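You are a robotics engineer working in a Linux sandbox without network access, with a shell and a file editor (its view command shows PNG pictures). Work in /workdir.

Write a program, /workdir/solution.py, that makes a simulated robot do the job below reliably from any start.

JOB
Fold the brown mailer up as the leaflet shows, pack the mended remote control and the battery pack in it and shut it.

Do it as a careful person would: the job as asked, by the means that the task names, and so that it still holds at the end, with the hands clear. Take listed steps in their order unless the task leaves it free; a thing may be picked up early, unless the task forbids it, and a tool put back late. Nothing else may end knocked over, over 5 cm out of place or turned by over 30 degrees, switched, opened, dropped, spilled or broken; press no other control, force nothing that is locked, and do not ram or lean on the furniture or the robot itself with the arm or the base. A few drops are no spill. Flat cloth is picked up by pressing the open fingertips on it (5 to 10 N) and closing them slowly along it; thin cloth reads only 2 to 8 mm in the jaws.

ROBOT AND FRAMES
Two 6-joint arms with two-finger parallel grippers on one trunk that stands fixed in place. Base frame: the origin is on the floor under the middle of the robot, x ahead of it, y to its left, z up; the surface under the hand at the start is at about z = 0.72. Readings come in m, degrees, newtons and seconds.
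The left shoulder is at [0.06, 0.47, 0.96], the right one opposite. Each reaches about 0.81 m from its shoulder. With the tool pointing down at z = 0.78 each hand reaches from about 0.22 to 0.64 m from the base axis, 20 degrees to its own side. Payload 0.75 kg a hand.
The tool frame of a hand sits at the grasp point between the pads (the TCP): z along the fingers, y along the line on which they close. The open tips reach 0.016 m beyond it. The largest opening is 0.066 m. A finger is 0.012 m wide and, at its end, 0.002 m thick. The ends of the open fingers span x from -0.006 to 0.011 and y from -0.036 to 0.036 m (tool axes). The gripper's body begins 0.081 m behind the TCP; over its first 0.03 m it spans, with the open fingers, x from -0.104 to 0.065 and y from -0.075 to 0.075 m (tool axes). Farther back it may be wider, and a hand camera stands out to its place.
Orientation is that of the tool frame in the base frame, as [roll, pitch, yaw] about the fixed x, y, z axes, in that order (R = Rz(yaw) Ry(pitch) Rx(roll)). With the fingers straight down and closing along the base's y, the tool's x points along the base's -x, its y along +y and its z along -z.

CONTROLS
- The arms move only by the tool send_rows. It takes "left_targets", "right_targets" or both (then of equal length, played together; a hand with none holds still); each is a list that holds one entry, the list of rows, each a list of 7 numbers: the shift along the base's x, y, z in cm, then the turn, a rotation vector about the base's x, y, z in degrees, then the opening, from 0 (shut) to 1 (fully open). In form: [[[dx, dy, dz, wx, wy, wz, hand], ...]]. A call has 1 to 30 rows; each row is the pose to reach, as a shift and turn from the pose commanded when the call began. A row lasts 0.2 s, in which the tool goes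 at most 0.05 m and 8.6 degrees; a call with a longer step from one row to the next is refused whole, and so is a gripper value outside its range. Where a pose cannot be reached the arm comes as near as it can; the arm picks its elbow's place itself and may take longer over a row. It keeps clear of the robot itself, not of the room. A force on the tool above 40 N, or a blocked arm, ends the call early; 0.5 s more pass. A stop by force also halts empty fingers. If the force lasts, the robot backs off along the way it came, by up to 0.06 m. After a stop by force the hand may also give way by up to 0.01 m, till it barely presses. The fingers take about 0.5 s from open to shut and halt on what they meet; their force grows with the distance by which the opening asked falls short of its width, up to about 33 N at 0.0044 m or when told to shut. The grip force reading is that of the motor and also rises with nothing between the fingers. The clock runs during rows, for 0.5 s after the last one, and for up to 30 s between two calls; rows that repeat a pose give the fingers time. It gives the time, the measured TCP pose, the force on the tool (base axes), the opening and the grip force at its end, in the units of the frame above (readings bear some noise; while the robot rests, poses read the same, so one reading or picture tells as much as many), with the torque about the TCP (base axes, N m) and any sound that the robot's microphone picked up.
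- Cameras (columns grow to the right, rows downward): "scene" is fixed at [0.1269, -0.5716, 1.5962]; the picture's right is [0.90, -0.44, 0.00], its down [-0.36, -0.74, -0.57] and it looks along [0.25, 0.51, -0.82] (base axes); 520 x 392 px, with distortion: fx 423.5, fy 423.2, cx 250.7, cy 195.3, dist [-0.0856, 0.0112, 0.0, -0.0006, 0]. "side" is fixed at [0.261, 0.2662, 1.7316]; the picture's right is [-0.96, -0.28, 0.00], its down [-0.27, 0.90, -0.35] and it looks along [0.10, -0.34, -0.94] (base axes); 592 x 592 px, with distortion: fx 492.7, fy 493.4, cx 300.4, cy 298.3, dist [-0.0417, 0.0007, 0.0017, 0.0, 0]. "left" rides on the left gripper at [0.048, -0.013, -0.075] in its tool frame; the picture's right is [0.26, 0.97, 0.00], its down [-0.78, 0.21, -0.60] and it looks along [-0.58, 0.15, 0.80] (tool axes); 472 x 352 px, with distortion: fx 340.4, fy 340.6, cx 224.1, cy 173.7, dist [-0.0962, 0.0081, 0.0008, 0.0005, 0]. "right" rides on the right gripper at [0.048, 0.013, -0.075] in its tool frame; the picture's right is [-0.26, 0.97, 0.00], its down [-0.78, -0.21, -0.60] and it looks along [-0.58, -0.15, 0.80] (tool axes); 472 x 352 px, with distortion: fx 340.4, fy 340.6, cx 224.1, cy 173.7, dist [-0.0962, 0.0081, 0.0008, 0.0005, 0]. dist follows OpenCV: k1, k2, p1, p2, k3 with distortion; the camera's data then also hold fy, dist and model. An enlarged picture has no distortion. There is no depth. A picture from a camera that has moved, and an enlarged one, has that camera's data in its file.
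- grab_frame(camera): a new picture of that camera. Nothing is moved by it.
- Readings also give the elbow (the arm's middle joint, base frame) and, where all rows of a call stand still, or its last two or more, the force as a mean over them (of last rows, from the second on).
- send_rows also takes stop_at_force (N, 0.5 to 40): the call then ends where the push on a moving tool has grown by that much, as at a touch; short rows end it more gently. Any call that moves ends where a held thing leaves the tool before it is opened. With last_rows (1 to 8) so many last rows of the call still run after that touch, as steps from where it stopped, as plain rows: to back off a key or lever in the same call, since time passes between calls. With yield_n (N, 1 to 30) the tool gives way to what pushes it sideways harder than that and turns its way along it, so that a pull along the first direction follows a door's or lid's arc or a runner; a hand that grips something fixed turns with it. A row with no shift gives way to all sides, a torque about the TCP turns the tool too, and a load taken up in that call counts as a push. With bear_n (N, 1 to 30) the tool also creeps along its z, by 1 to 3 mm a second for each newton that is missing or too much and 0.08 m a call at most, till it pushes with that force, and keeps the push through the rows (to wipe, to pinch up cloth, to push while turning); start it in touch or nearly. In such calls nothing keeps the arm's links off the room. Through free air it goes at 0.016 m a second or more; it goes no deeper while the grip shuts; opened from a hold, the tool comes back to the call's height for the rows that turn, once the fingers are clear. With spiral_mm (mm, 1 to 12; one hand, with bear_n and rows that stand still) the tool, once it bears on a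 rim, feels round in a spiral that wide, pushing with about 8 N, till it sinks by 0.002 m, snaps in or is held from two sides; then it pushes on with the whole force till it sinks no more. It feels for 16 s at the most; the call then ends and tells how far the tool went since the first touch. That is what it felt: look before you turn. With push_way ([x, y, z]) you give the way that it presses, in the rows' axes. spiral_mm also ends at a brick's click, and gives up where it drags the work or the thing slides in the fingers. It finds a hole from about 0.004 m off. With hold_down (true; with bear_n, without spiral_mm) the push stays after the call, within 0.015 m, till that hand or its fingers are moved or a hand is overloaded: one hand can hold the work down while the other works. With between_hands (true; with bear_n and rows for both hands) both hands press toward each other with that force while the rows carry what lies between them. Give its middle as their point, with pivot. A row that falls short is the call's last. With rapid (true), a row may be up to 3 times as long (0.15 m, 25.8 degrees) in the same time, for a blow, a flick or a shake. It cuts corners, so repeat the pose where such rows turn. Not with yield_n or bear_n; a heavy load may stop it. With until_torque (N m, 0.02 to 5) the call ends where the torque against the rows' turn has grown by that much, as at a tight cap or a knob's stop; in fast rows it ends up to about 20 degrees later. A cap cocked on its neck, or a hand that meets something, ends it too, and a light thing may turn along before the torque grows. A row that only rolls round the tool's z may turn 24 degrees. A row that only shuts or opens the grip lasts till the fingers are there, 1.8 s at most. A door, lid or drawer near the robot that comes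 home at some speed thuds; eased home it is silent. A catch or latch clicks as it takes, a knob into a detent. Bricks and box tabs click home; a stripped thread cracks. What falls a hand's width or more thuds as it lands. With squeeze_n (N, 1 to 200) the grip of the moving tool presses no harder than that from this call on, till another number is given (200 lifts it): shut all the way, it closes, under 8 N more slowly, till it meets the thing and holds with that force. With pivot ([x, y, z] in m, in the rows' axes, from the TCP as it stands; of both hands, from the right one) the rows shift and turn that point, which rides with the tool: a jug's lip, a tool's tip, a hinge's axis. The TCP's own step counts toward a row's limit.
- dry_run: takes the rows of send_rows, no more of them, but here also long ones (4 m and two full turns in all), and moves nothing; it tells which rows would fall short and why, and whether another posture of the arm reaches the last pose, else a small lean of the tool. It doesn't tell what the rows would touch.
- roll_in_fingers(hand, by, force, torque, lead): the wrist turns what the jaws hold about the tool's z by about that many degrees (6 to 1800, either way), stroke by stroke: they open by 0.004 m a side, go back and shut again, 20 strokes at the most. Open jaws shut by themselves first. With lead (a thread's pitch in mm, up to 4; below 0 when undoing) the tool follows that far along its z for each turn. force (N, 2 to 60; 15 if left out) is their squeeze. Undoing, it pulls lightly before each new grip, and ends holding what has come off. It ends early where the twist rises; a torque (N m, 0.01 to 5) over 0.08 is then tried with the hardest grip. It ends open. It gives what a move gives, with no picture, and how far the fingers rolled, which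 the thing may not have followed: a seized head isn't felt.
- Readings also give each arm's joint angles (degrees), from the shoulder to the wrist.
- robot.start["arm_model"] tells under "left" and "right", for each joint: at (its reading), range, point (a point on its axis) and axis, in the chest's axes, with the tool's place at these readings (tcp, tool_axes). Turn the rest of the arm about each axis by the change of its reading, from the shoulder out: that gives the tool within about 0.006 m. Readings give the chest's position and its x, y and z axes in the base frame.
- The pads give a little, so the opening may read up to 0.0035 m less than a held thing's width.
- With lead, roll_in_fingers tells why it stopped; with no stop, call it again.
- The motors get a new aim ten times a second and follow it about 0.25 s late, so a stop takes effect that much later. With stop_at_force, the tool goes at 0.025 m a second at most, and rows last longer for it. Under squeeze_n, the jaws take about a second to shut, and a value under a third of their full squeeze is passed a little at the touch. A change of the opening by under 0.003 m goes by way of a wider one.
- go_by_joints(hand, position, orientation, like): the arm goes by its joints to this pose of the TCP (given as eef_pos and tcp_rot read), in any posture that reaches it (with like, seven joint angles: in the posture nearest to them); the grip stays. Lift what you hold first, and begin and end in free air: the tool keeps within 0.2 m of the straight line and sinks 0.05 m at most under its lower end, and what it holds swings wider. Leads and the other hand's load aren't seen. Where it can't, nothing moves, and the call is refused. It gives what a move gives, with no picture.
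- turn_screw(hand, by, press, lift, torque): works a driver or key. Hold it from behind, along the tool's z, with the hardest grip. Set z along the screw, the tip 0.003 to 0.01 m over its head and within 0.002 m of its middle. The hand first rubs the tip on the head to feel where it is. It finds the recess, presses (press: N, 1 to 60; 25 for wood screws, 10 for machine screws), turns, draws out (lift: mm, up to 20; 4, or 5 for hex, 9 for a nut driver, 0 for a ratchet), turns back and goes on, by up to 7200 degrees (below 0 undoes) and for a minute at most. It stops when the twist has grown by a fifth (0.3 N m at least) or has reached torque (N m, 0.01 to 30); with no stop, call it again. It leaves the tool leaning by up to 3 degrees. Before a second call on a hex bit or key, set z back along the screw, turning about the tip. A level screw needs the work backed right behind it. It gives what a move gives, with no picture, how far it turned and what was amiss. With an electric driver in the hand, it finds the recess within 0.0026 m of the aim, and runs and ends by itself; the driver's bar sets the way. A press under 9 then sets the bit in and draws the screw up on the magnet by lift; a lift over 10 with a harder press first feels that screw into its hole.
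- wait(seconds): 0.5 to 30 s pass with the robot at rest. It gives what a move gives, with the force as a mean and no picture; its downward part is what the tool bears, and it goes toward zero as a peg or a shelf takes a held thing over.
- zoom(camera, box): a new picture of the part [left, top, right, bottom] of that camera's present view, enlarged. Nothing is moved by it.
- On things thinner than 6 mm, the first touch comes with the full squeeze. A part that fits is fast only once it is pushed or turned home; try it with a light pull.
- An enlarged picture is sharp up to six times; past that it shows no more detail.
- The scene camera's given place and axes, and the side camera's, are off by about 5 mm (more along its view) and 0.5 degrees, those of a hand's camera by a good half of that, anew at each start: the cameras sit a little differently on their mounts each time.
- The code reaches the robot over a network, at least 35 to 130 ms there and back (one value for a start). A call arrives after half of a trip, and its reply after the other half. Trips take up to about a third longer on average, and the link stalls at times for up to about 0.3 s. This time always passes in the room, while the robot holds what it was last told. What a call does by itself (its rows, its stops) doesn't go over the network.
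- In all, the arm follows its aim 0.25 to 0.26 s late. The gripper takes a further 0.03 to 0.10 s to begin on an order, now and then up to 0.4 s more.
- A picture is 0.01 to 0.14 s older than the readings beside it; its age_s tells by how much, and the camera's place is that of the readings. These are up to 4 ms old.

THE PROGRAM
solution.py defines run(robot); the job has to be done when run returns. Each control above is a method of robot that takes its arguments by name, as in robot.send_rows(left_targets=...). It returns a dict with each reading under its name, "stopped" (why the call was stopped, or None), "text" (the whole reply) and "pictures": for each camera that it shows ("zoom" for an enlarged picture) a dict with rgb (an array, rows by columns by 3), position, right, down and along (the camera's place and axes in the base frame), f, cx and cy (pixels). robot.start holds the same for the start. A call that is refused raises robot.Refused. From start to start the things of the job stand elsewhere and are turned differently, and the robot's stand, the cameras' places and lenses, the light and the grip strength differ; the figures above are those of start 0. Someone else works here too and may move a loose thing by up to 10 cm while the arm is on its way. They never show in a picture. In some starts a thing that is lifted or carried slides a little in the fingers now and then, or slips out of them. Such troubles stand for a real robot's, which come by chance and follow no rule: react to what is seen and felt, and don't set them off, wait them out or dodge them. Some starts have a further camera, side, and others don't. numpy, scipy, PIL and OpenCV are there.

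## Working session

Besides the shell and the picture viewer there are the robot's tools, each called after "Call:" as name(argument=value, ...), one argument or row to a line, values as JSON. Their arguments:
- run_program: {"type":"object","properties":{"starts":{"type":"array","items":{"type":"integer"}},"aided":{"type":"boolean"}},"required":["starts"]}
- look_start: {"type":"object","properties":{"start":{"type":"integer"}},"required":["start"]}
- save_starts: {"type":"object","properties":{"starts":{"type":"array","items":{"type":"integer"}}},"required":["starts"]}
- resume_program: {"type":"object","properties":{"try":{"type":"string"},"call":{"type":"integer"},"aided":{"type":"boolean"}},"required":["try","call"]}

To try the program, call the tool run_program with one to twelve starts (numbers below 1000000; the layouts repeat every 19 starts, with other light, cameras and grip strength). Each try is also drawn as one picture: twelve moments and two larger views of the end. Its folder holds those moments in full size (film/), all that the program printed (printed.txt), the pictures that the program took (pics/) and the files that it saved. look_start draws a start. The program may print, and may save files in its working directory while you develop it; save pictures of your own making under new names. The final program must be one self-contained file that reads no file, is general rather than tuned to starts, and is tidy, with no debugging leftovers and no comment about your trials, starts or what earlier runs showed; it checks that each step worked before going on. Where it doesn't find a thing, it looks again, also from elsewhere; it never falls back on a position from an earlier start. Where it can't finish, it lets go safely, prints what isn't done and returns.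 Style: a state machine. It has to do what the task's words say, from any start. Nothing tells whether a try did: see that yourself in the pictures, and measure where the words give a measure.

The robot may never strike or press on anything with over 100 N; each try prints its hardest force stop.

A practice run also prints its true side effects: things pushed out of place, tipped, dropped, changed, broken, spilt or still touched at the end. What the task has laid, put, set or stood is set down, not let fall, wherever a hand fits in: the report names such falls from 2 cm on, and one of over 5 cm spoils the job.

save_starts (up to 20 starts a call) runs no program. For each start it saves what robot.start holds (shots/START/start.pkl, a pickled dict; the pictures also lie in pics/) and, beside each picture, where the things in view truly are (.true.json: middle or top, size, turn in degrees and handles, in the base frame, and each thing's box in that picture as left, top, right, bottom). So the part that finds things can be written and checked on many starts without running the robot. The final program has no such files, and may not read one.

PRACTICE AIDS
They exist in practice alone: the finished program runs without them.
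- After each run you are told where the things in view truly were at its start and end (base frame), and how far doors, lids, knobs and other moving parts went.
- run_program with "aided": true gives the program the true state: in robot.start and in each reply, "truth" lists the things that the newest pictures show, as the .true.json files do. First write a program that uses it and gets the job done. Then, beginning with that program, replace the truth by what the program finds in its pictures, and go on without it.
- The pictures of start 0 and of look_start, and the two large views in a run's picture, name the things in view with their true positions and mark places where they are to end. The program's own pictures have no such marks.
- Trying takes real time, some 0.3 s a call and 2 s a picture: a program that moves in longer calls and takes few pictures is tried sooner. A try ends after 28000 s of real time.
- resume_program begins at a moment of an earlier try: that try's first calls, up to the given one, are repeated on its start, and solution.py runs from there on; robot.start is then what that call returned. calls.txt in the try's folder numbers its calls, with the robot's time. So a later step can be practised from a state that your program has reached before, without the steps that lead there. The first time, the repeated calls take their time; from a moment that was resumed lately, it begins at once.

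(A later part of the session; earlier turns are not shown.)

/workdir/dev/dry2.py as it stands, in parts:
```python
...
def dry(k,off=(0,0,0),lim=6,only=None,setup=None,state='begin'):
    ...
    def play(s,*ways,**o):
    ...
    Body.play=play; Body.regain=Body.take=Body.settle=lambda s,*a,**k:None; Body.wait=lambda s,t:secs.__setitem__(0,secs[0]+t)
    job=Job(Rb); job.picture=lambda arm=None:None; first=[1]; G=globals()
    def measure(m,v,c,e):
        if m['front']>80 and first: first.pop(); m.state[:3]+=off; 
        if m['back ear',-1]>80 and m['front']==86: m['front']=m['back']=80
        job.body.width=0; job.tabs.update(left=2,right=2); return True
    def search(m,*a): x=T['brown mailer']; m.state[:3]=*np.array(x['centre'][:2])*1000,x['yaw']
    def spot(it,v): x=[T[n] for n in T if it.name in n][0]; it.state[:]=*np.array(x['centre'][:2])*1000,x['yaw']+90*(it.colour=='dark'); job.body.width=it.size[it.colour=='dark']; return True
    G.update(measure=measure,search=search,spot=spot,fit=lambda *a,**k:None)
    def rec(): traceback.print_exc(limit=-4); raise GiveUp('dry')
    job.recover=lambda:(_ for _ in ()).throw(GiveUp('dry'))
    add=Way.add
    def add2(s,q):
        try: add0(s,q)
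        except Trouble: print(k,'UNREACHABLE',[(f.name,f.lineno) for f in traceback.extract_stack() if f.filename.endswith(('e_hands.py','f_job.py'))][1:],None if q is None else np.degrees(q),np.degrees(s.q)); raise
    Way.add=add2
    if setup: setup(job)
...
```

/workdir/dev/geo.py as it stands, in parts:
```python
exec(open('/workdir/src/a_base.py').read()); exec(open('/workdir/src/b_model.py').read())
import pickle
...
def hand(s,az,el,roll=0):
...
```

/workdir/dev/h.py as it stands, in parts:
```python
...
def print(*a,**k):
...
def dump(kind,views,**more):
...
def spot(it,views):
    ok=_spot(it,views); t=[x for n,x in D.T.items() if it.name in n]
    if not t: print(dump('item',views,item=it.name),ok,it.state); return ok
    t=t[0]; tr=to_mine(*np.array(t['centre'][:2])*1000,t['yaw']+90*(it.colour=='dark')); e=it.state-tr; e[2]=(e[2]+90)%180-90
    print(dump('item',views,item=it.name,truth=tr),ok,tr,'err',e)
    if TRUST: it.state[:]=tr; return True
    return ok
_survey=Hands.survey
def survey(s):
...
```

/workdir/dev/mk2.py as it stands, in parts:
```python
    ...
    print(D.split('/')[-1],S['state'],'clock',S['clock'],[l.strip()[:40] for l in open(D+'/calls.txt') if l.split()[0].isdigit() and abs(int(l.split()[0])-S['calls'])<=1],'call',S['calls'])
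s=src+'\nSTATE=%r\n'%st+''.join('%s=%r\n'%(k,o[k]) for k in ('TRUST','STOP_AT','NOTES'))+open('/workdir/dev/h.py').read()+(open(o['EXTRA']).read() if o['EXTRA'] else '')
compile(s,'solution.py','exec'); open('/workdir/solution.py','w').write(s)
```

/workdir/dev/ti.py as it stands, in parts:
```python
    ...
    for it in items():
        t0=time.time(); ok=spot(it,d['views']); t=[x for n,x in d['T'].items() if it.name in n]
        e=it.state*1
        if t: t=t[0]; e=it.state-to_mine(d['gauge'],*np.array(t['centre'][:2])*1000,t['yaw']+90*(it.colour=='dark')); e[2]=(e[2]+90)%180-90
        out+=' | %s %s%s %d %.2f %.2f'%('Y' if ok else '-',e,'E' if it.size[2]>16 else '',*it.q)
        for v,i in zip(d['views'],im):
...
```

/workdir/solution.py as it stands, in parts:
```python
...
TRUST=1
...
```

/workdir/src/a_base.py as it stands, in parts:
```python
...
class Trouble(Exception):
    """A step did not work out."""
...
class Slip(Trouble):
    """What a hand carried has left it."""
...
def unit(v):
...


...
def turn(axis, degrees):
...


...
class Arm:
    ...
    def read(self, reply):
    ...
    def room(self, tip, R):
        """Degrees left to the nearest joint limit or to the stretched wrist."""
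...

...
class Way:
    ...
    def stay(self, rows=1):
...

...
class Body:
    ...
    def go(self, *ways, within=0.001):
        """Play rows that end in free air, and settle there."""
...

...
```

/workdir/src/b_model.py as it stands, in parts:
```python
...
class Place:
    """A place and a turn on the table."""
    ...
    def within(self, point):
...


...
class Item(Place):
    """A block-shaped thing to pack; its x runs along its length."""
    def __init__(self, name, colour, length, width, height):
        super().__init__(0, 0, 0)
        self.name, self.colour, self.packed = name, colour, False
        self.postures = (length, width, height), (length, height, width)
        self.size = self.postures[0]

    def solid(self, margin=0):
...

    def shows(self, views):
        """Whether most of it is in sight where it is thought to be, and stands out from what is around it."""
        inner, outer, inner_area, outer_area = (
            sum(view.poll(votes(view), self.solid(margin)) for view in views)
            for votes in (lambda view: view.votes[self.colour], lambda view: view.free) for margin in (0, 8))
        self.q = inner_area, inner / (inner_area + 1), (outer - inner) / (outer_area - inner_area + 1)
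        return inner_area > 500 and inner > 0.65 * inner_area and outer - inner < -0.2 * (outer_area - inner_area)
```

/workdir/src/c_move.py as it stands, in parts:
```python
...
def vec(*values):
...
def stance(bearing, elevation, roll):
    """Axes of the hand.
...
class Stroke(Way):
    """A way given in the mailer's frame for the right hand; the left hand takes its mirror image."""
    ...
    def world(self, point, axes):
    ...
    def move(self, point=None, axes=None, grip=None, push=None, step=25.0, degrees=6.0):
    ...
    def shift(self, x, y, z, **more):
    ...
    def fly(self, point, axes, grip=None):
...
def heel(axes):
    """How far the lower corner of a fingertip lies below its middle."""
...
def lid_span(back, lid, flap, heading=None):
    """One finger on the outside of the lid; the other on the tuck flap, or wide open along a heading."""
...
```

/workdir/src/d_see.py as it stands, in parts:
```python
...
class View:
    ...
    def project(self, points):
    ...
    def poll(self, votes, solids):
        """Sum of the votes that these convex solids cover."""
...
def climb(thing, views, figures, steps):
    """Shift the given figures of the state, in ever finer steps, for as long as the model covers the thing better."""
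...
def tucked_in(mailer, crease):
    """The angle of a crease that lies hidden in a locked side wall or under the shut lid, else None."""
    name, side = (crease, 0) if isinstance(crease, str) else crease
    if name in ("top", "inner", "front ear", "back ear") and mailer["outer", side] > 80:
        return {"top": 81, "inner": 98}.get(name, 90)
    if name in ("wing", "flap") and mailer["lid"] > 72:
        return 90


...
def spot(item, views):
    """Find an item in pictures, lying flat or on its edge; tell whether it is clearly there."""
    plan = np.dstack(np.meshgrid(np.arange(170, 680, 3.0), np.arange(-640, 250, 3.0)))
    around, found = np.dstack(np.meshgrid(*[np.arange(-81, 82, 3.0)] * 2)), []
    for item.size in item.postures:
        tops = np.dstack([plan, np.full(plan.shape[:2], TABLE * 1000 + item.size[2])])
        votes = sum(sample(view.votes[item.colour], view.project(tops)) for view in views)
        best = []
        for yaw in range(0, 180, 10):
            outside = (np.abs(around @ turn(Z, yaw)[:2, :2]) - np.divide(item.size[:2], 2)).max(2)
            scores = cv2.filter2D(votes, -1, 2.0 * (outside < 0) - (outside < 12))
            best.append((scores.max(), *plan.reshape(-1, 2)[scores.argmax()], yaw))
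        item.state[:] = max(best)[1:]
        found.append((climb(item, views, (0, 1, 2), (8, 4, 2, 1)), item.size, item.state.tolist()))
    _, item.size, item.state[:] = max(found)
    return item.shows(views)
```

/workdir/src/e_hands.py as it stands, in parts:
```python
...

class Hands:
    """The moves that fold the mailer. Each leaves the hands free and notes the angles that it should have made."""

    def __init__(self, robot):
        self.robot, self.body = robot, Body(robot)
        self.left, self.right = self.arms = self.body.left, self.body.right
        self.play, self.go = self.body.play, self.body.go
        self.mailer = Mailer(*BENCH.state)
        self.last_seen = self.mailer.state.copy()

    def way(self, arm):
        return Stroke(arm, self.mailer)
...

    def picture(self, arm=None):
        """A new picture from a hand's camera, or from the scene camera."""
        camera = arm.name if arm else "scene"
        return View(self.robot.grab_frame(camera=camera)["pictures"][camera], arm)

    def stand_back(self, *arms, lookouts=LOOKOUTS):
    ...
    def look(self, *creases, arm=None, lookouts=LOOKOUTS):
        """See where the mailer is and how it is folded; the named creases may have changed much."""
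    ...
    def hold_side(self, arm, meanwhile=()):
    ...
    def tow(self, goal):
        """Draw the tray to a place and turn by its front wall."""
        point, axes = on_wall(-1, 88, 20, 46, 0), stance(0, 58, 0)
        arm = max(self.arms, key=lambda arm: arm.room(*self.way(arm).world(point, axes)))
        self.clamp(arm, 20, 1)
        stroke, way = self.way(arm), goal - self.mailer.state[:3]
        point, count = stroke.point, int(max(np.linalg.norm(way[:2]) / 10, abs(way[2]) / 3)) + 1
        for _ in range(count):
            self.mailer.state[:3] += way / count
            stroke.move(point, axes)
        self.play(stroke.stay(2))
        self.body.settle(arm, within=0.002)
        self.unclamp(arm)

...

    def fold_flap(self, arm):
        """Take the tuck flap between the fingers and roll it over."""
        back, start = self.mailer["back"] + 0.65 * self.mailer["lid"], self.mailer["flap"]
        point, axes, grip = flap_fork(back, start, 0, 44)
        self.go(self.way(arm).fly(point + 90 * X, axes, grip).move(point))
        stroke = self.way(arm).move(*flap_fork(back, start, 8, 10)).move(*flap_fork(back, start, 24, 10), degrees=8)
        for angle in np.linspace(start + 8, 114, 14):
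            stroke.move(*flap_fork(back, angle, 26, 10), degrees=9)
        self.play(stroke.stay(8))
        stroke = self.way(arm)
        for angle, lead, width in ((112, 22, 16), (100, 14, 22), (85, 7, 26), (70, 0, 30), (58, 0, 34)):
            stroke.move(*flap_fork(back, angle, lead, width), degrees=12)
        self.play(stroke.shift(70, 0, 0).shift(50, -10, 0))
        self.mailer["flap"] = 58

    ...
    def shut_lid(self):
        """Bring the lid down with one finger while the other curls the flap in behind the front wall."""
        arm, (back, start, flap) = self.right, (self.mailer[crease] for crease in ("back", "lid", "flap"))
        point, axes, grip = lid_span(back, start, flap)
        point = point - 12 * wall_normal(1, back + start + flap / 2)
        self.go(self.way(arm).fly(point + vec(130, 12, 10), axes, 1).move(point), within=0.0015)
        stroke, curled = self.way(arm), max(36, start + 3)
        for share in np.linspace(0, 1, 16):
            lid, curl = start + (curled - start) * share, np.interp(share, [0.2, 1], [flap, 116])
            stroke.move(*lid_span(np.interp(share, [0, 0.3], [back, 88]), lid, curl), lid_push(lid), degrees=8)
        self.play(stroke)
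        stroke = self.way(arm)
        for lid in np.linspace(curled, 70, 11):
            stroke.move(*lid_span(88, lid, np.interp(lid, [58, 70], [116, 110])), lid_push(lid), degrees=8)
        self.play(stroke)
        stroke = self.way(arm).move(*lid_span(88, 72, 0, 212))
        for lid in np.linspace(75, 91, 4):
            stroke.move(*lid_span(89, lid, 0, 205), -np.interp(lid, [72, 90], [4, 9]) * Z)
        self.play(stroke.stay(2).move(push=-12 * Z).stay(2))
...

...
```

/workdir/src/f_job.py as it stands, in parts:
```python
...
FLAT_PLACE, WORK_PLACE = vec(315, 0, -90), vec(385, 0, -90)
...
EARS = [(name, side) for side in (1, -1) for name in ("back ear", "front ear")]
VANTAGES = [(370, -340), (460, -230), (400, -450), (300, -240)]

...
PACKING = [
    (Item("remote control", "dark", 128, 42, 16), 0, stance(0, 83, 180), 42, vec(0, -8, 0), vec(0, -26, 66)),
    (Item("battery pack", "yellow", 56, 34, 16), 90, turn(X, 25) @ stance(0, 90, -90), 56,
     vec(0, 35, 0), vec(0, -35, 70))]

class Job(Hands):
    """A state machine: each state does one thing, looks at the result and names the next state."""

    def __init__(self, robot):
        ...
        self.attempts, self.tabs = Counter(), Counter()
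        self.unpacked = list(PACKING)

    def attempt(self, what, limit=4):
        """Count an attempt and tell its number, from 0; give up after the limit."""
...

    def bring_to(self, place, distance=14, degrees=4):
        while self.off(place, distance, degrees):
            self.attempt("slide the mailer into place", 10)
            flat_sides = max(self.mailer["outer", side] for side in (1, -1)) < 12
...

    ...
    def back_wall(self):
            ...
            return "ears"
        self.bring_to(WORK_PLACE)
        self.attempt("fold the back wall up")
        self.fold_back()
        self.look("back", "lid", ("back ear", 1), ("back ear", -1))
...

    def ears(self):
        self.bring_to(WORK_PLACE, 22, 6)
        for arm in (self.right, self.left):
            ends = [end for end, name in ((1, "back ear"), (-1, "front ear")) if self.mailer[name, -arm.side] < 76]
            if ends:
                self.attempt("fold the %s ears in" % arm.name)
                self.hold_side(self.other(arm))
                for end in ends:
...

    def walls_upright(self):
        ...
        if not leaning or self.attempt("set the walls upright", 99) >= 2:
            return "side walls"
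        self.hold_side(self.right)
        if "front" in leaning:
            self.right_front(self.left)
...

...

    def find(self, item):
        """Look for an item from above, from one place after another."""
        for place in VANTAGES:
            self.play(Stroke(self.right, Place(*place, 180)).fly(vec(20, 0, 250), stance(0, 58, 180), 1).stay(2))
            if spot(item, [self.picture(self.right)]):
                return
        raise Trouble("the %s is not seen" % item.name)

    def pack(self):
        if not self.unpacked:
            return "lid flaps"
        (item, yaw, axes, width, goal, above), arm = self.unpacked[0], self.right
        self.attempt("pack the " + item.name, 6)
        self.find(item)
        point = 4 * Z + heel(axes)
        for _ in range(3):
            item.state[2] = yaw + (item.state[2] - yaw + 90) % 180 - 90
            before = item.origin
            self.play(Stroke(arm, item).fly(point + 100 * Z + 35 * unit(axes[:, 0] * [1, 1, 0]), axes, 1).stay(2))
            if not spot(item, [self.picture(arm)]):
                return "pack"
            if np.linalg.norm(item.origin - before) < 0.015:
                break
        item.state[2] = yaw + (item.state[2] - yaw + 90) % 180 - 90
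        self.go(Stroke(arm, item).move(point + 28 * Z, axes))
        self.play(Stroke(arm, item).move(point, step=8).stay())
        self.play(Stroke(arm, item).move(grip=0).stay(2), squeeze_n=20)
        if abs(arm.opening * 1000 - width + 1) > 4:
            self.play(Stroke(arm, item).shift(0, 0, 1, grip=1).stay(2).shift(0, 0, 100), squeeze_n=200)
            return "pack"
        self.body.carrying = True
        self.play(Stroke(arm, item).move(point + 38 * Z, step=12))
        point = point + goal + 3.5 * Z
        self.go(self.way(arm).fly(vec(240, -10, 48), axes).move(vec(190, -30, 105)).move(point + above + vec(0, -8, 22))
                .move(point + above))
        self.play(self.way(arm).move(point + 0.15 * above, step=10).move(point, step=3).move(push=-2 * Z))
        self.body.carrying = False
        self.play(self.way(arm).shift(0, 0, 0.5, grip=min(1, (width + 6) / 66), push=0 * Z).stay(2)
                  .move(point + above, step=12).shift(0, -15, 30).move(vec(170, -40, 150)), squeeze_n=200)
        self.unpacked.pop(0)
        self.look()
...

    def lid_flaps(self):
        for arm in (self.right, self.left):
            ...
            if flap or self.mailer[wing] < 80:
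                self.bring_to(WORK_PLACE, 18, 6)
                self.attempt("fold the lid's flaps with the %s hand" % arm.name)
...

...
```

View /workdir/view/it.png

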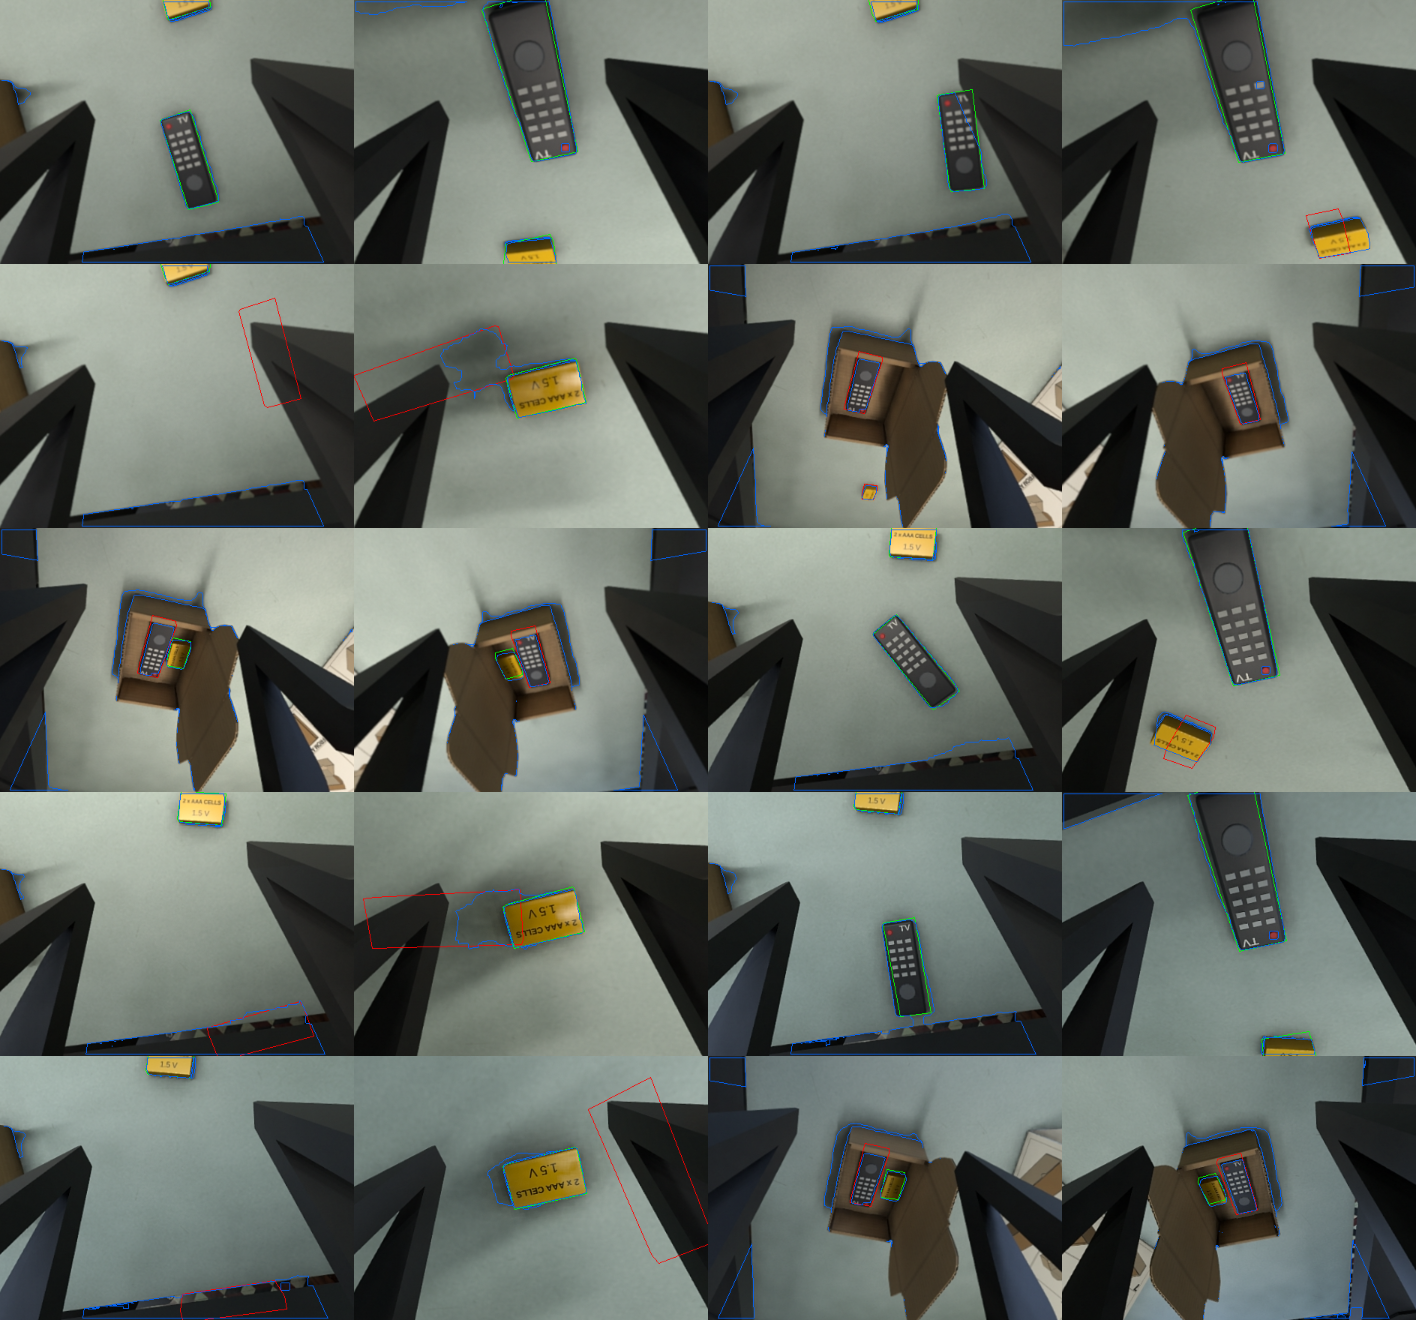

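```bash
cd /workdir; python3 - <<'EOF'
def sub(f,a,b):
    s=open(f).read(); assert s.count(a)==1,(f,a,s.count(a)); open(f,'w').write(s.replace(a,b))
s=open('src/b_model.py').read()
s=s[:s.index('    def shows(')]+'''    def showing(self, views, least=0.6):
        """How clearly it shows where it is thought to be, up to 1; that much of it at least must be in sight."""
        inner, outer = (sum(view.poll(view.votes[self.colour], self.solid(m)) for view in views) for m in (0, 8))
        inner_area, outer_area = (sum(view.poll(view.free, self.solid(m)) for view in views) for m in (0, 8))
        whole = sum(cv2.contourArea(cv2.convexHull(view.project(self.solid()[0]).astype(np.float32))) for view in views)
        self.q = inner_area / whole, inner / (inner_area + 1), (outer - inner) / (outer_area - inner_area + 1)
        if inner_area < least * whole or outer - inner > -0.2 * (outer_area - inner_area):
            return 0
        return inner / inner_area
'''
open('src/b_model.py','w').write(s)
sub('src/d_see.py','''tell whether it is clearly there."""
    plan''','''tell how clearly it is there, up to 1."""
    plan''')
sub('src/d_see.py','''        found.append((climb(item, views, (0, 1, 2), (8, 4, 2, 1)), item.size, item.state.tolist()))''','''        found.append((climb(item, views, (0, 1, 2), (8, 4, 2, 1)) * (0.9 if found else 1), item.size, [*item.state]))''')
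sub('src/d_see.py','return item.shows(views)','return item.showing(views)')
f='src/e_hands.py'
sub(f,'''        self.last_seen = self.mailer.state.copy()

    def survey''','''        self.last_seen, self.views = self.mailer.state.copy(), views[:2]

    def survey''')
sub(f,'''        self.last_seen = self.mailer.state.copy()

    def way''','''        self.last_seen, self.views = self.mailer.state.copy(), []

    def way''')
sub(f,'''    def fold_flap(self, arm):''','''    def find(self, item):
        """Look for an item from above, from one place after another."""
        for place in VANTAGES:
            self.play(Stroke(self.right, Place(*place, 180)).fly(vec(20, 0, 285), stance(0, 60, 180), 1).stay(2))
            if spot(item, [self.picture(self.right)]) > 0.7:
                return
        raise Trouble("the %s is not seen" % item.name)

    def pick(self, packing):
        """Look at an item closely and take it; tell whether it is in the hand."""
        arm, item, point = self.right, packing.item, packing.point

        def at_item():
            item.state[2] = packing.yaw + (item.state[2] - packing.yaw + 90) % 180 - 90
            return Stroke(arm, item)

        for _ in range(3):
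            before, aside = item.origin, unit(packing.axes[:, 0] * [1, 1, 0])
            self.play(at_item().fly(point + 105 * Z + 0.42 * item.size[0] * aside, packing.axes, 1).stay(2))
            if spot(item, [self.picture(arm)]) < 0.7:
                return False
            if np.linalg.norm(item.origin - before) < 0.015:
                break
        self.go(at_item().move(point + (item.size[2] + 10) * Z, packing.axes))
        views, expected = [self.picture(arm)], item.state.copy()
        climb(item, views, (0, 1, 2), (4, 2))
        still_there = item.showing(views, 0.2) > 0.6 and np.abs(item.state - expected).max() < 9
        item.state = expected
        if still_there:
            self.play(at_item().move(point, step=5).stay(), stop_at_force=12)
            self.play(at_item().move(grip=0).stay(2), squeeze_n=20)
            if abs(arm.opening * 1000 + 1 - item.size[packing.across]) < 4:
                return True
        self.play(at_item().shift(0, 0, 1, grip=1).stay(2).shift(0, 0, 100), squeeze_n=200)
        return False

    def put(self, packing):
        """Carry what the right hand holds into the tray, low all the way, and set it down."""
        arm, width = self.right, self.right.opening * 1000
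        point, axes, above = packing.point + packing.goal + 3.5 * Z, packing.axes, packing.above
        self.body.carrying = True
        beside = self.way(arm).shift(0, 0, 30, step=12).fly(vec(225, -15, 40), axes).move(vec(190, -30, 88))
        self.go(beside.move(point + above + vec(0, -8, 10)).move(point + above))
        if abs(arm.opening * 1000 - width) > 4:
            raise Slip("the %s has left the hand" % packing.item.name)
        self.play(self.way(arm).move(point + 0.15 * above, step=10).move(point, step=3).move(push=-2 * Z))
        self.body.carrying = False
        self.play(self.way(arm).shift(0, 0, 0.5, grip=min(1, (width + 7) / 66), push=0 * Z).stay(2)
                  .move(point + above, step=12).shift(0, -15, 30).move(vec(170, -40, 150)), squeeze_n=200)

    def fold_flap(self, arm):''')
sub(f,'''

class Hands:''','''VANTAGES = [(430, -340), (430, -470), (430, -200), (300, -420), (400, -50)]


class Hands:''')
s=open('src/c_move.py').read()
s+='''

class Packing:
    """How an item is packed.

    The hand takes it with these axes, across that side of it, counting its turn on the table from near yaw.
    It is lowered to its goal in the tray from that far above.
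    """

    def __init__(self, item, yaw, axes, across, goal, above):
        self.item, self.yaw, self.axes, self.across, self.goal, self.above = item, yaw, axes, across, goal, above
        self.point = 4 * Z + heel(axes)
'''
open('src/c_move.py','w').write(s)
s=open('src/f_job.py').read()
i=s.index('VANTAGES ='); j=s.index('class Job')
s=s[:i].rstrip()+'\n\n\n'+s[j:]
s=s.replace("        self.unpacked = list(PACKING)\n",'''        self.unpacked = [
            Packing(Item("remote control", "dark", 128, 42, 16), 0, stance(0, 83, 180), 1,
                    vec(0, -10, 0), vec(0, -24, 68)),
            Packing(Item("battery pack", "yellow", 56, 34, 16), 90, turn(X, 25) @ stance(0, 90, -90), 0,
                    vec(0, 33, 0), vec(0, -35, 70))]
''')
i=s.index('    def find('); j=s.index('    def lid_flaps(')
s=s[:i]+'''    def inside(self, item):
        return (np.abs(self.mailer.within(item.solid()[0] / 1000))[:, :2] < (92, 62)).all()

    def pack(self):
        if not self.unpacked:
            return "lid flaps"
        packing = self.unpacked[0]
        item, what = packing.item, "pack the " + packing.item.name
        if not (self.attempts[what] and spot(item, self.views) > 0.3 and self.inside(item)):
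            self.attempt(what, 7)
            self.bring_to(WORK_PLACE, 25, 8)
            self.find(item)
        if self.inside(item):
            self.unpacked.pop(0)
        elif self.pick(packing):
            self.put(packing)
            self.look()
        return "pack"

'''+s[j:]
open('src/f_job.py','w').write(s)
sub('src/b_model.py','self.name, self.colour, self.packed = name, colour, False','self.name, self.colour = name, colour')
sub('dev/h.py',"print(dump('item',views,item=it.name,truth=tr),ok,tr,'err',e)","print(dump('item',views,item=it.name,truth=tr),it.name[:6],'%.2f'%ok,tr,'z',t['centre'][2],'err',e,it.size[2],np.array(it.q)*100)")
sub('dev/h.py',"if TRUST: it.state[:]=tr; return True","if TRUST: it.state[:]=tr; return 1")
sub('dev/h.py',"_survey=Hands.survey","""_showing=Item.showing
def showing(it,views,least=0.6):
    r=_showing(it,views,least)
    if least<0.5: print(dump('item',views,item=it.name),'pre-grasp %.2f'%r,it.state,np.array(it.q)*100)
    return r
Item.showing=showing
_survey=Hands.survey""")
sub('dev/dry2.py',"job.body.width=it.size[it.colour=='dark']; return True","job.body.width=it.size[it.colour=='dark']; it.state[:]=job.mailer.state[:3] if v is job.views else it.state; return True")
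sub('dev/dry2.py',"G.update(measure","Item.showing=lambda *a:1; G.update(climb=lambda *a:0,measure")
sub('dev/ti.py',"ok=spot(it,d['views']);","ok=spot(it,d['views'])>0.3;")
sub('dev/ti.py',"%d %.2f %.2f","%.2f %.2f %.2f")
EOF
python3 dev/dry2.py "range(17)" "(0,0,0)" 6 "['pack']" 2>&1 | grep -v "^The" | cut -c1-170 | tail -50
```

```text
1 pack>put 359 of 19 {'r:front': (4, 0, 'fing'), 'r:lid': (4, 2, 'rail')}
1 566 s
2 pack>pick 330 of 17 {'rslab': (1, 16, 'tip')}
2 pack>put 357 of 12 {'r:lid': (4, 11, 'rail')}
2 pack>put 359 of 19 {'r:front': (4, 0, 'fing'), 'r:lid': (4, 2, 'rail')}
2 566 s
3 pack>put 357 of 12 {'r:lid': (4, 11, 'rail')}
3 pack>put 359 of 19 {'r:front': (4, 0, 'fing'), 'r:lid': (4, 2, 'rail')}
3 564 s
4 pack>put 357 of 12 {'r:lid': (4, 11, 'rail')}
4 pack>put 359 of 19 {'r:front': (4, 0, 'fing'), 'r:lid': (4, 2, 'rail')}
4 564 s
5 pack>put 357 of 12 {'r:lid': (4, 11, 'rail')}
5 pack>put 359 of 19 {'r:front': (4, 0, 'fing'), 'r:lid': (4, 2, 'rail')}
5 563 s
6 pack>put 357 of 12 {'r:lid': (4, 11, 'rail')}
6 pack>put 359 of 19 {'r:front': (4, 0, 'fing'), 'r:lid': (4, 2, 'rail')}
6 565 s
7 pack>put 357 of 12 {'r:lid': (4, 11, 'rail')}
7 pack>put 359 of 19 {'r:front': (4, 0, 'fing'), 'r:lid': (4, 2, 'rail')}
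7 564 s
8 pack>put 357 of 12 {'r:lid': (4, 11, 'rail')}
8 pack>put 359 of 19 {'r:front': (4, 0, 'fing'), 'r:lid': (4, 2, 'rail')}
8 563 s
9 pack>put 357 of 12 {'r:lid': (4, 11, 'rail')}
9 pack>put 359 of 19 {'r:front': (4, 0, 'fing'), 'r:lid': (4, 2, 'rail')}
9 pack>put 354 of 31 {'r:Rw': (3, 10, 'd405')}
9 565 s
10 pack>put 357 of 12 {'r:lid': (4, 11, 'rail')}
10 pack>put 359 of 19 {'r:front': (4, 0, 'fing'), 'r:lid': (4, 2, 'rail')}
10 563 s
11 pack>put 357 of 12 {'r:lid': (4, 11, 'rail')}
11 pack>put 359 of 19 {'r:front': (4, 0, 'fing'), 'r:lid': (4, 2, 'rail')}
11 563 s
12 pack>put 357 of 12 {'r:lid': (4, 11, 'rail')}
12 pack>put 359 of 19 {'r:front': (4, 0, 'fing'), 'r:lid': (4, 2, 'rail')}
12 563 s
13 pack>put 357 of 12 {'r:lid': (4, 11, 'rail')}
13 pack>put 359 of 19 {'r:front': (4, 0, 'fing'), 'r:lid': (4, 2, 'rail')}
13 563 s
14 pack>put 357 of 12 {'r:lid': (4, 11, 'rail')}
14 pack>put 359 of 19 {'r:front': (4, 0, 'fing'), 'r:lid': (4, 2, 'rail')}
14 pack>put 354 of 29 {'r:Rw': (5, 8, 'd405')}
14 564 s
15 pack>put 357 of 12 {'r:lid': (4, 11, 'rail')}
15 pack>put 359 of 19 {'r:front': (4, 0, 'fing'), 'r:lid': (4, 2, 'rail')}
15 563 s
16 pack>put 357 of 12 {'r:lid': (4, 11, 'rail')}
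16 pack>put 359 of 19 {'r:front': (4, 0, 'fing'), 'r:lid': (4, 2, 'rail')}
16 564 s
```

```bash
cd /workdir; python3 - <<'EOF'
def sub(f,a,b):
    s=open(f).read(); assert s.count(a)==1,(f,a,s.count(a)); open(f,'w').write(s.replace(a,b))
f='src/e_hands.py'
sub(f,'''            before, aside = item.origin, unit(packing.axes[:, 0] * [1, 1, 0])
            self.play(at_item().fly(point + 105 * Z + 0.42 * item.size[0] * aside, packing.axes, 1).stay(2))''','''            before = item.origin
            self.play(at_item().fly(16 * Z + packing.axes @ vec(65, 0, -135), packing.axes, 1).stay(2))''')
sub(f,"fly(vec(225, -15, 40), axes)","fly(vec(245, -30, 40), axes)")
sub('src/f_job.py',"stance(0, 83, 180)","stance(0, 76, 180)")
EOF
python3 dev/dry2.py "range(17)" "(0,0,0)" 6 "['pack']" 2>&1 | grep -vE "^The|put 35[79] |^[0-9]+ [0-9]+ s" | cut -c1-170 | tail -20
for o in "(15,10,5)" "(15,-10,-5)" "(-15,10,-5)" "(-15,-10,5)"; do echo $o; python3 dev/dry2.py "[0]" "$o" 3 2>&1 | cut -c1-190 | tail -8; done
```

```text
(15,10,5)
The mailer is folded, packed and shut.
0 572 s
(15,-10,-5)
The mailer is folded, packed and shut.
0 572 s
(-15,10,-5)
The mailer is folded, packed and shut.
0 572 s
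(-15,-10,5)
The mailer is folded, packed and shut.
0 572 s
```

```bash
cd /workdir; cat > dev/dry3.py <<'EOF'
# dry3.py state  dist deg : dry run from a state with the box off by up to the tolerance
import sys; A=sys.argv; __name__='x'; exec(open('/workdir/dev/dry2.py').read())
st=A[1]; d,a=float(A[2]),float(A[3]); only=eval(A[4]) if A[4:] else None
def mkset(off):
    def setup(job):
        m=job.mailer; m.state[:3]=WORK_PLACE+off; job.bring_to=lambda *a:None; order=['ears','side walls','pack','lid flaps','shut','retry']; n=order.index(st)
        m['front']=m['back']=86; m['lid']=3
        for s in (1,-1):
            m['top',s]=12
            if n>0: m['front ear',s]=m['back ear',s]=88
            if n>1: m['outer',s],m['top',s],m['inner',s]=90,81,98; m['front']=89
            if n>3: m['wing',s]=87; m['flap']=55
        if n>4: m['lid']=54; m['back']=91
        job.tabs.update(left=2,right=2); job.stand_back(*job.arms)
    return setup
for off in [(d,0,a),(d,0,-a),(-d,0,a),(-d,0,-a),(0,d,a),(0,d,-a),(0,-d,a),(0,-d,-a)]:
    print(off,end=' '); dry(0,(0,0,0),2,only,mkset(np.array(off)),st.replace('retry','shut'))
EOF
python3 dev/dry3.py "lid flaps" 18 6 2>&1 | grep -v "^0 [0-9]* s" | cut -c1-200;  python3 dev/dry3.py "retry" 25 10 2>&1 | grep -v "^0 [0-9]* s" | cut -c1-200
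```

```text
(18.0, 0, 6.0) 0 lid_flaps>fold_wing 382 of 16 {'rroom': (1, 15, '[ 18.  69.  45.  70.  96. 143.]')}
The mailer is folded, packed and shut.
(18.0, 0, -6.0) 0 lid_flaps>fold_wing 382 of 23 {'lroom': (1, 22, '[ -18.   69.   45.  -70.   96. -143.]')}
The mailer is folded, packed and shut.
(-18.0, 0, 6.0) The mailer is folded, packed and shut.
(-18.0, 0, -6.0) 0 UNREACHABLE [('shut', 181), ('shut_lid', 402)] [ 58.4  32.4 124.2 175.4  35.1 -36.3] [ 56.7  31.3 123.3 173.5  33.6 -36.2]
shut: the right arm cannot reach there
Not done: dry; the steps from 'shut' on are left.
(0, 18.0, 6.0) The mailer is folded, packed and shut.
(0, 18.0, -6.0) The mailer is folded, packed and shut.
(0, -18.0, 6.0) The mailer is folded, packed and shut.
(0, -18.0, -6.0) The mailer is folded, packed and shut.
(25.0, 0, 10.0) The mailer is folded, packed and shut.
(25.0, 0, -10.0) 0 shut>shut_lid 401 of 11 {'rroom': (1, 10, '[ 54.  33. 118. 174.  30. -36.]')}
0 UNREACHABLE [('shut', 181), ('shut_lid', 402)] [ 55.1  34.5 118.5 176.1  31.6 -36.3] [ 53.5  33.5 117.7 174.2  30.2 -36.2]
shut: the right arm cannot reach there
Not done: dry; the steps from 'shut' on are left.
(-25.0, 0, 10.0) The mailer is folded, packed and shut.
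(-25.0, 0, -10.0) 0 UNREACHABLE [('shut', 181), ('shut_lid', 400)] [ 57.8  28.2 123.1 175.5  28.1 -30.5] [ 57.4  27.8 122.9 173.4  27.2 -28.1]
shut: the right arm cannot reach there
Not done: dry; the steps from 'shut' on are left.
(0, 25.0, 10.0) The mailer is folded, packed and shut.
(0, 25.0, -10.0) 0 UNREACHABLE [('shut', 181), ('shut_lid', 400)] [ 57.4  32.4 115.4 176.5  25.3 -33.1] [ 57.   32.  115.2 174.4  24.4 -30.6]
shut: the right arm cannot reach there
Not done: dry; the steps from 'shut' on are left.
(0, -25.0, 10.0) The mailer is folded, packed and shut.
(0, -25.0, -10.0) 0 UNREACHABLE [('shut', 181), ('shut_lid', 400)] [ 54.4  30.4 125.7 176.3  35.  -37.7] [ 54.   29.9 125.5 174.7  34.  -35.9]
shut: the right arm cannot reach there
Not done: dry; the steps from 'shut' on are left.
```

```bash
cd /workdir; python3 - <<'EOF'
def sub(f,a,b):
    s=open(f).read(); assert s.count(a)==1,(f,a,s.count(a)); open(f,'w').write(s.replace(a,b))
f='src/e_hands.py'
sub(f,'''        arm, (back, start, flap) = self.right, (self.mailer[crease] for crease in ("back", "lid", "flap"))
        point, axes, grip = lid_span(back, start, flap)
''','''        arm = self.handier(*lid_span(88, 70, 110)[:2])
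        back, start, flap = (self.mailer[crease] for crease in ("back", "lid", "flap"))
        point, axes, _ = lid_span(back, start, flap)
''')
sub(f,'''        arm = max(self.arms, key=lambda arm: arm.room(*self.way(arm).world(point, axes)))
''','''        arm = self.handier(point, axes)
''')
sub(f,'''    def picture(self''','''    def handier(self, point, axes):
        """The arm that takes this pose more easily."""
        return max(self.arms, key=lambda arm: arm.room(*self.way(arm).world(point, axes)))

    def picture(self''')
sub('src/f_job.py','self.bring_to(WORK_PLACE, 18, 6)','self.bring_to(WORK_PLACE, 16, 6)')
EOF
python3 dev/dry3.py "shut" 15 5 2>&1 | grep -v "^0 [0-9]* s" | cut -c1-200;  python3 dev/dry3.py "retry" 25 10 2>&1 | grep -v "^0 [0-9]* s" | cut -c1-200; python3 dev/dry3.py "ears" 22 6 "['ears','walls_upright','side_walls']" 2>&1 | grep -v "^0 [0-9]* s" | cut -c1-200 | head -30
python3 dev/mk2.py NOTES=fold_flap,fold_wing,shut_lid,tow,put,press_side,fold_back
```

```text
(15.0, 0, 5.0) The mailer is folded, packed and shut.
(15.0, 0, -5.0) The mailer is folded, packed and shut.
(-15.0, 0, 5.0) The mailer is folded, packed and shut.
(-15.0, 0, -5.0) The mailer is folded, packed and shut.
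(0, 15.0, 5.0) The mailer is folded, packed and shut.
(0, 15.0, -5.0) The mailer is folded, packed and shut.
(0, -15.0, 5.0) The mailer is folded, packed and shut.
(0, -15.0, -5.0) The mailer is folded, packed and shut.
(25.0, 0, 10.0) The mailer is folded, packed and shut.
(25.0, 0, -10.0) The mailer is folded, packed and shut.
(-25.0, 0, 10.0) The mailer is folded, packed and shut.
(-25.0, 0, -10.0) The mailer is folded, packed and shut.
(0, 25.0, 10.0) The mailer is folded, packed and shut.
(0, 25.0, -10.0) The mailer is folded, packed and shut.
(0, -25.0, 10.0) The mailer is folded, packed and shut.
(0, -25.0, -10.0) The mailer is folded, packed and shut.
(22.0, 0, 6.0) 0 UNREACHABLE [('lid_flaps', 169), ('fold_wing', 386)] [ 11.   70.1  40.4  68.  103.5 144.1] [ 10.7  67.9  45.8  69.6 101.8 136.5]
lid flaps: the right arm cannot reach there
Not done: dry; the steps from 'lid flaps' on are left.
(22.0, 0, -6.0) 0 UNREACHABLE [('walls_upright', 111), ('right_back', 274)] [ -12.1   71.2   37.6  -55.1   96.7 -163.6] [ -12.2   69.4   40.9  -54.8   95.4 -156.7]
walls upright: the left arm cannot reach there
Not done: dry; the steps from 'walls upright' on are left.
(-22.0, 0, 6.0) 0 ears>fold_ear 250 of 9 {'lslab': (-19, 5, 'rail')}
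0 ears>fold_ear>overbend 239 of 20 {'lslab': (-6, 0, 'rail')}
The mailer is folded, packed and shut.
(-22.0, 0, -6.0) 0 ears>fold_ear 250 of 9 {'rslab': (-19, 5, 'rail')}
0 ears>fold_ear>overbend 239 of 20 {'rslab': (-6, 0, 'rail')}
The mailer is folded, packed and shut.
(0, 22.0, 6.0) 0 ears>fold_ear 250 of 9 {'lslab': (0, 4, 'rail')}
The mailer is folded, packed and shut.
(0, 22.0, -6.0) 0 ears>fold_ear 250 of 9 {'rslab': (0, 4, 'rail')}
The mailer is folded, packed and shut.
(0, -22.0, 6.0) 0 ears>fold_ear 250 of 9 {'lslab': (0, 4, 'rail')}
The mailer is folded, packed and shut.
(0, -22.0, -6.0) 0 ears>fold_ear 250 of 9 {'rslab': (0, 4, 'rail')}
0 UNREACHABLE [('walls_upright', 111), ('right_back', 274)] [ -22.    70.4   43.6  -58.7   86.3 -164.4] [ -20.2   68.9   45.5  -58.    87.4 -163.1]
walls upright: the left arm cannot reach there
Not done: dry; the steps from 'walls upright' on are left.
```

```bash
cd /workdir; python3 - <<'EOF'
def sub(f,a,b):
    s=open(f).read(); assert s.count(a)==1,(f,a,s.count(a)); open(f,'w').write(s.replace(a,b))
f='src/f_job.py'
sub(f,'''        self.bring_to(WORK_PLACE, 22, 6)
        for arm in (self.right, self.left):
            ends =''','''        for arm in (self.right, self.left):
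            ends =''')
sub(f,'''            if ends:
''','''            if ends:
                self.bring_to(WORK_PLACE)
''')
sub(f,'''        self.hold_side(self.right)
        if "front"''','''        self.bring_to(WORK_PLACE)
        self.hold_side(self.right)
        if "front"''')
sub(f,"distance=14, degrees=4):","distance=12, degrees=4):")
sub(f,'"slide the mailer into place", 10)','"slide the mailer into place", 18)')
EOF
python3 dev/mk2.py NOTES=fold_flap,fold_wing,shut_lid,tow,put,press_side,fold_back
```

```text
(no output)
```

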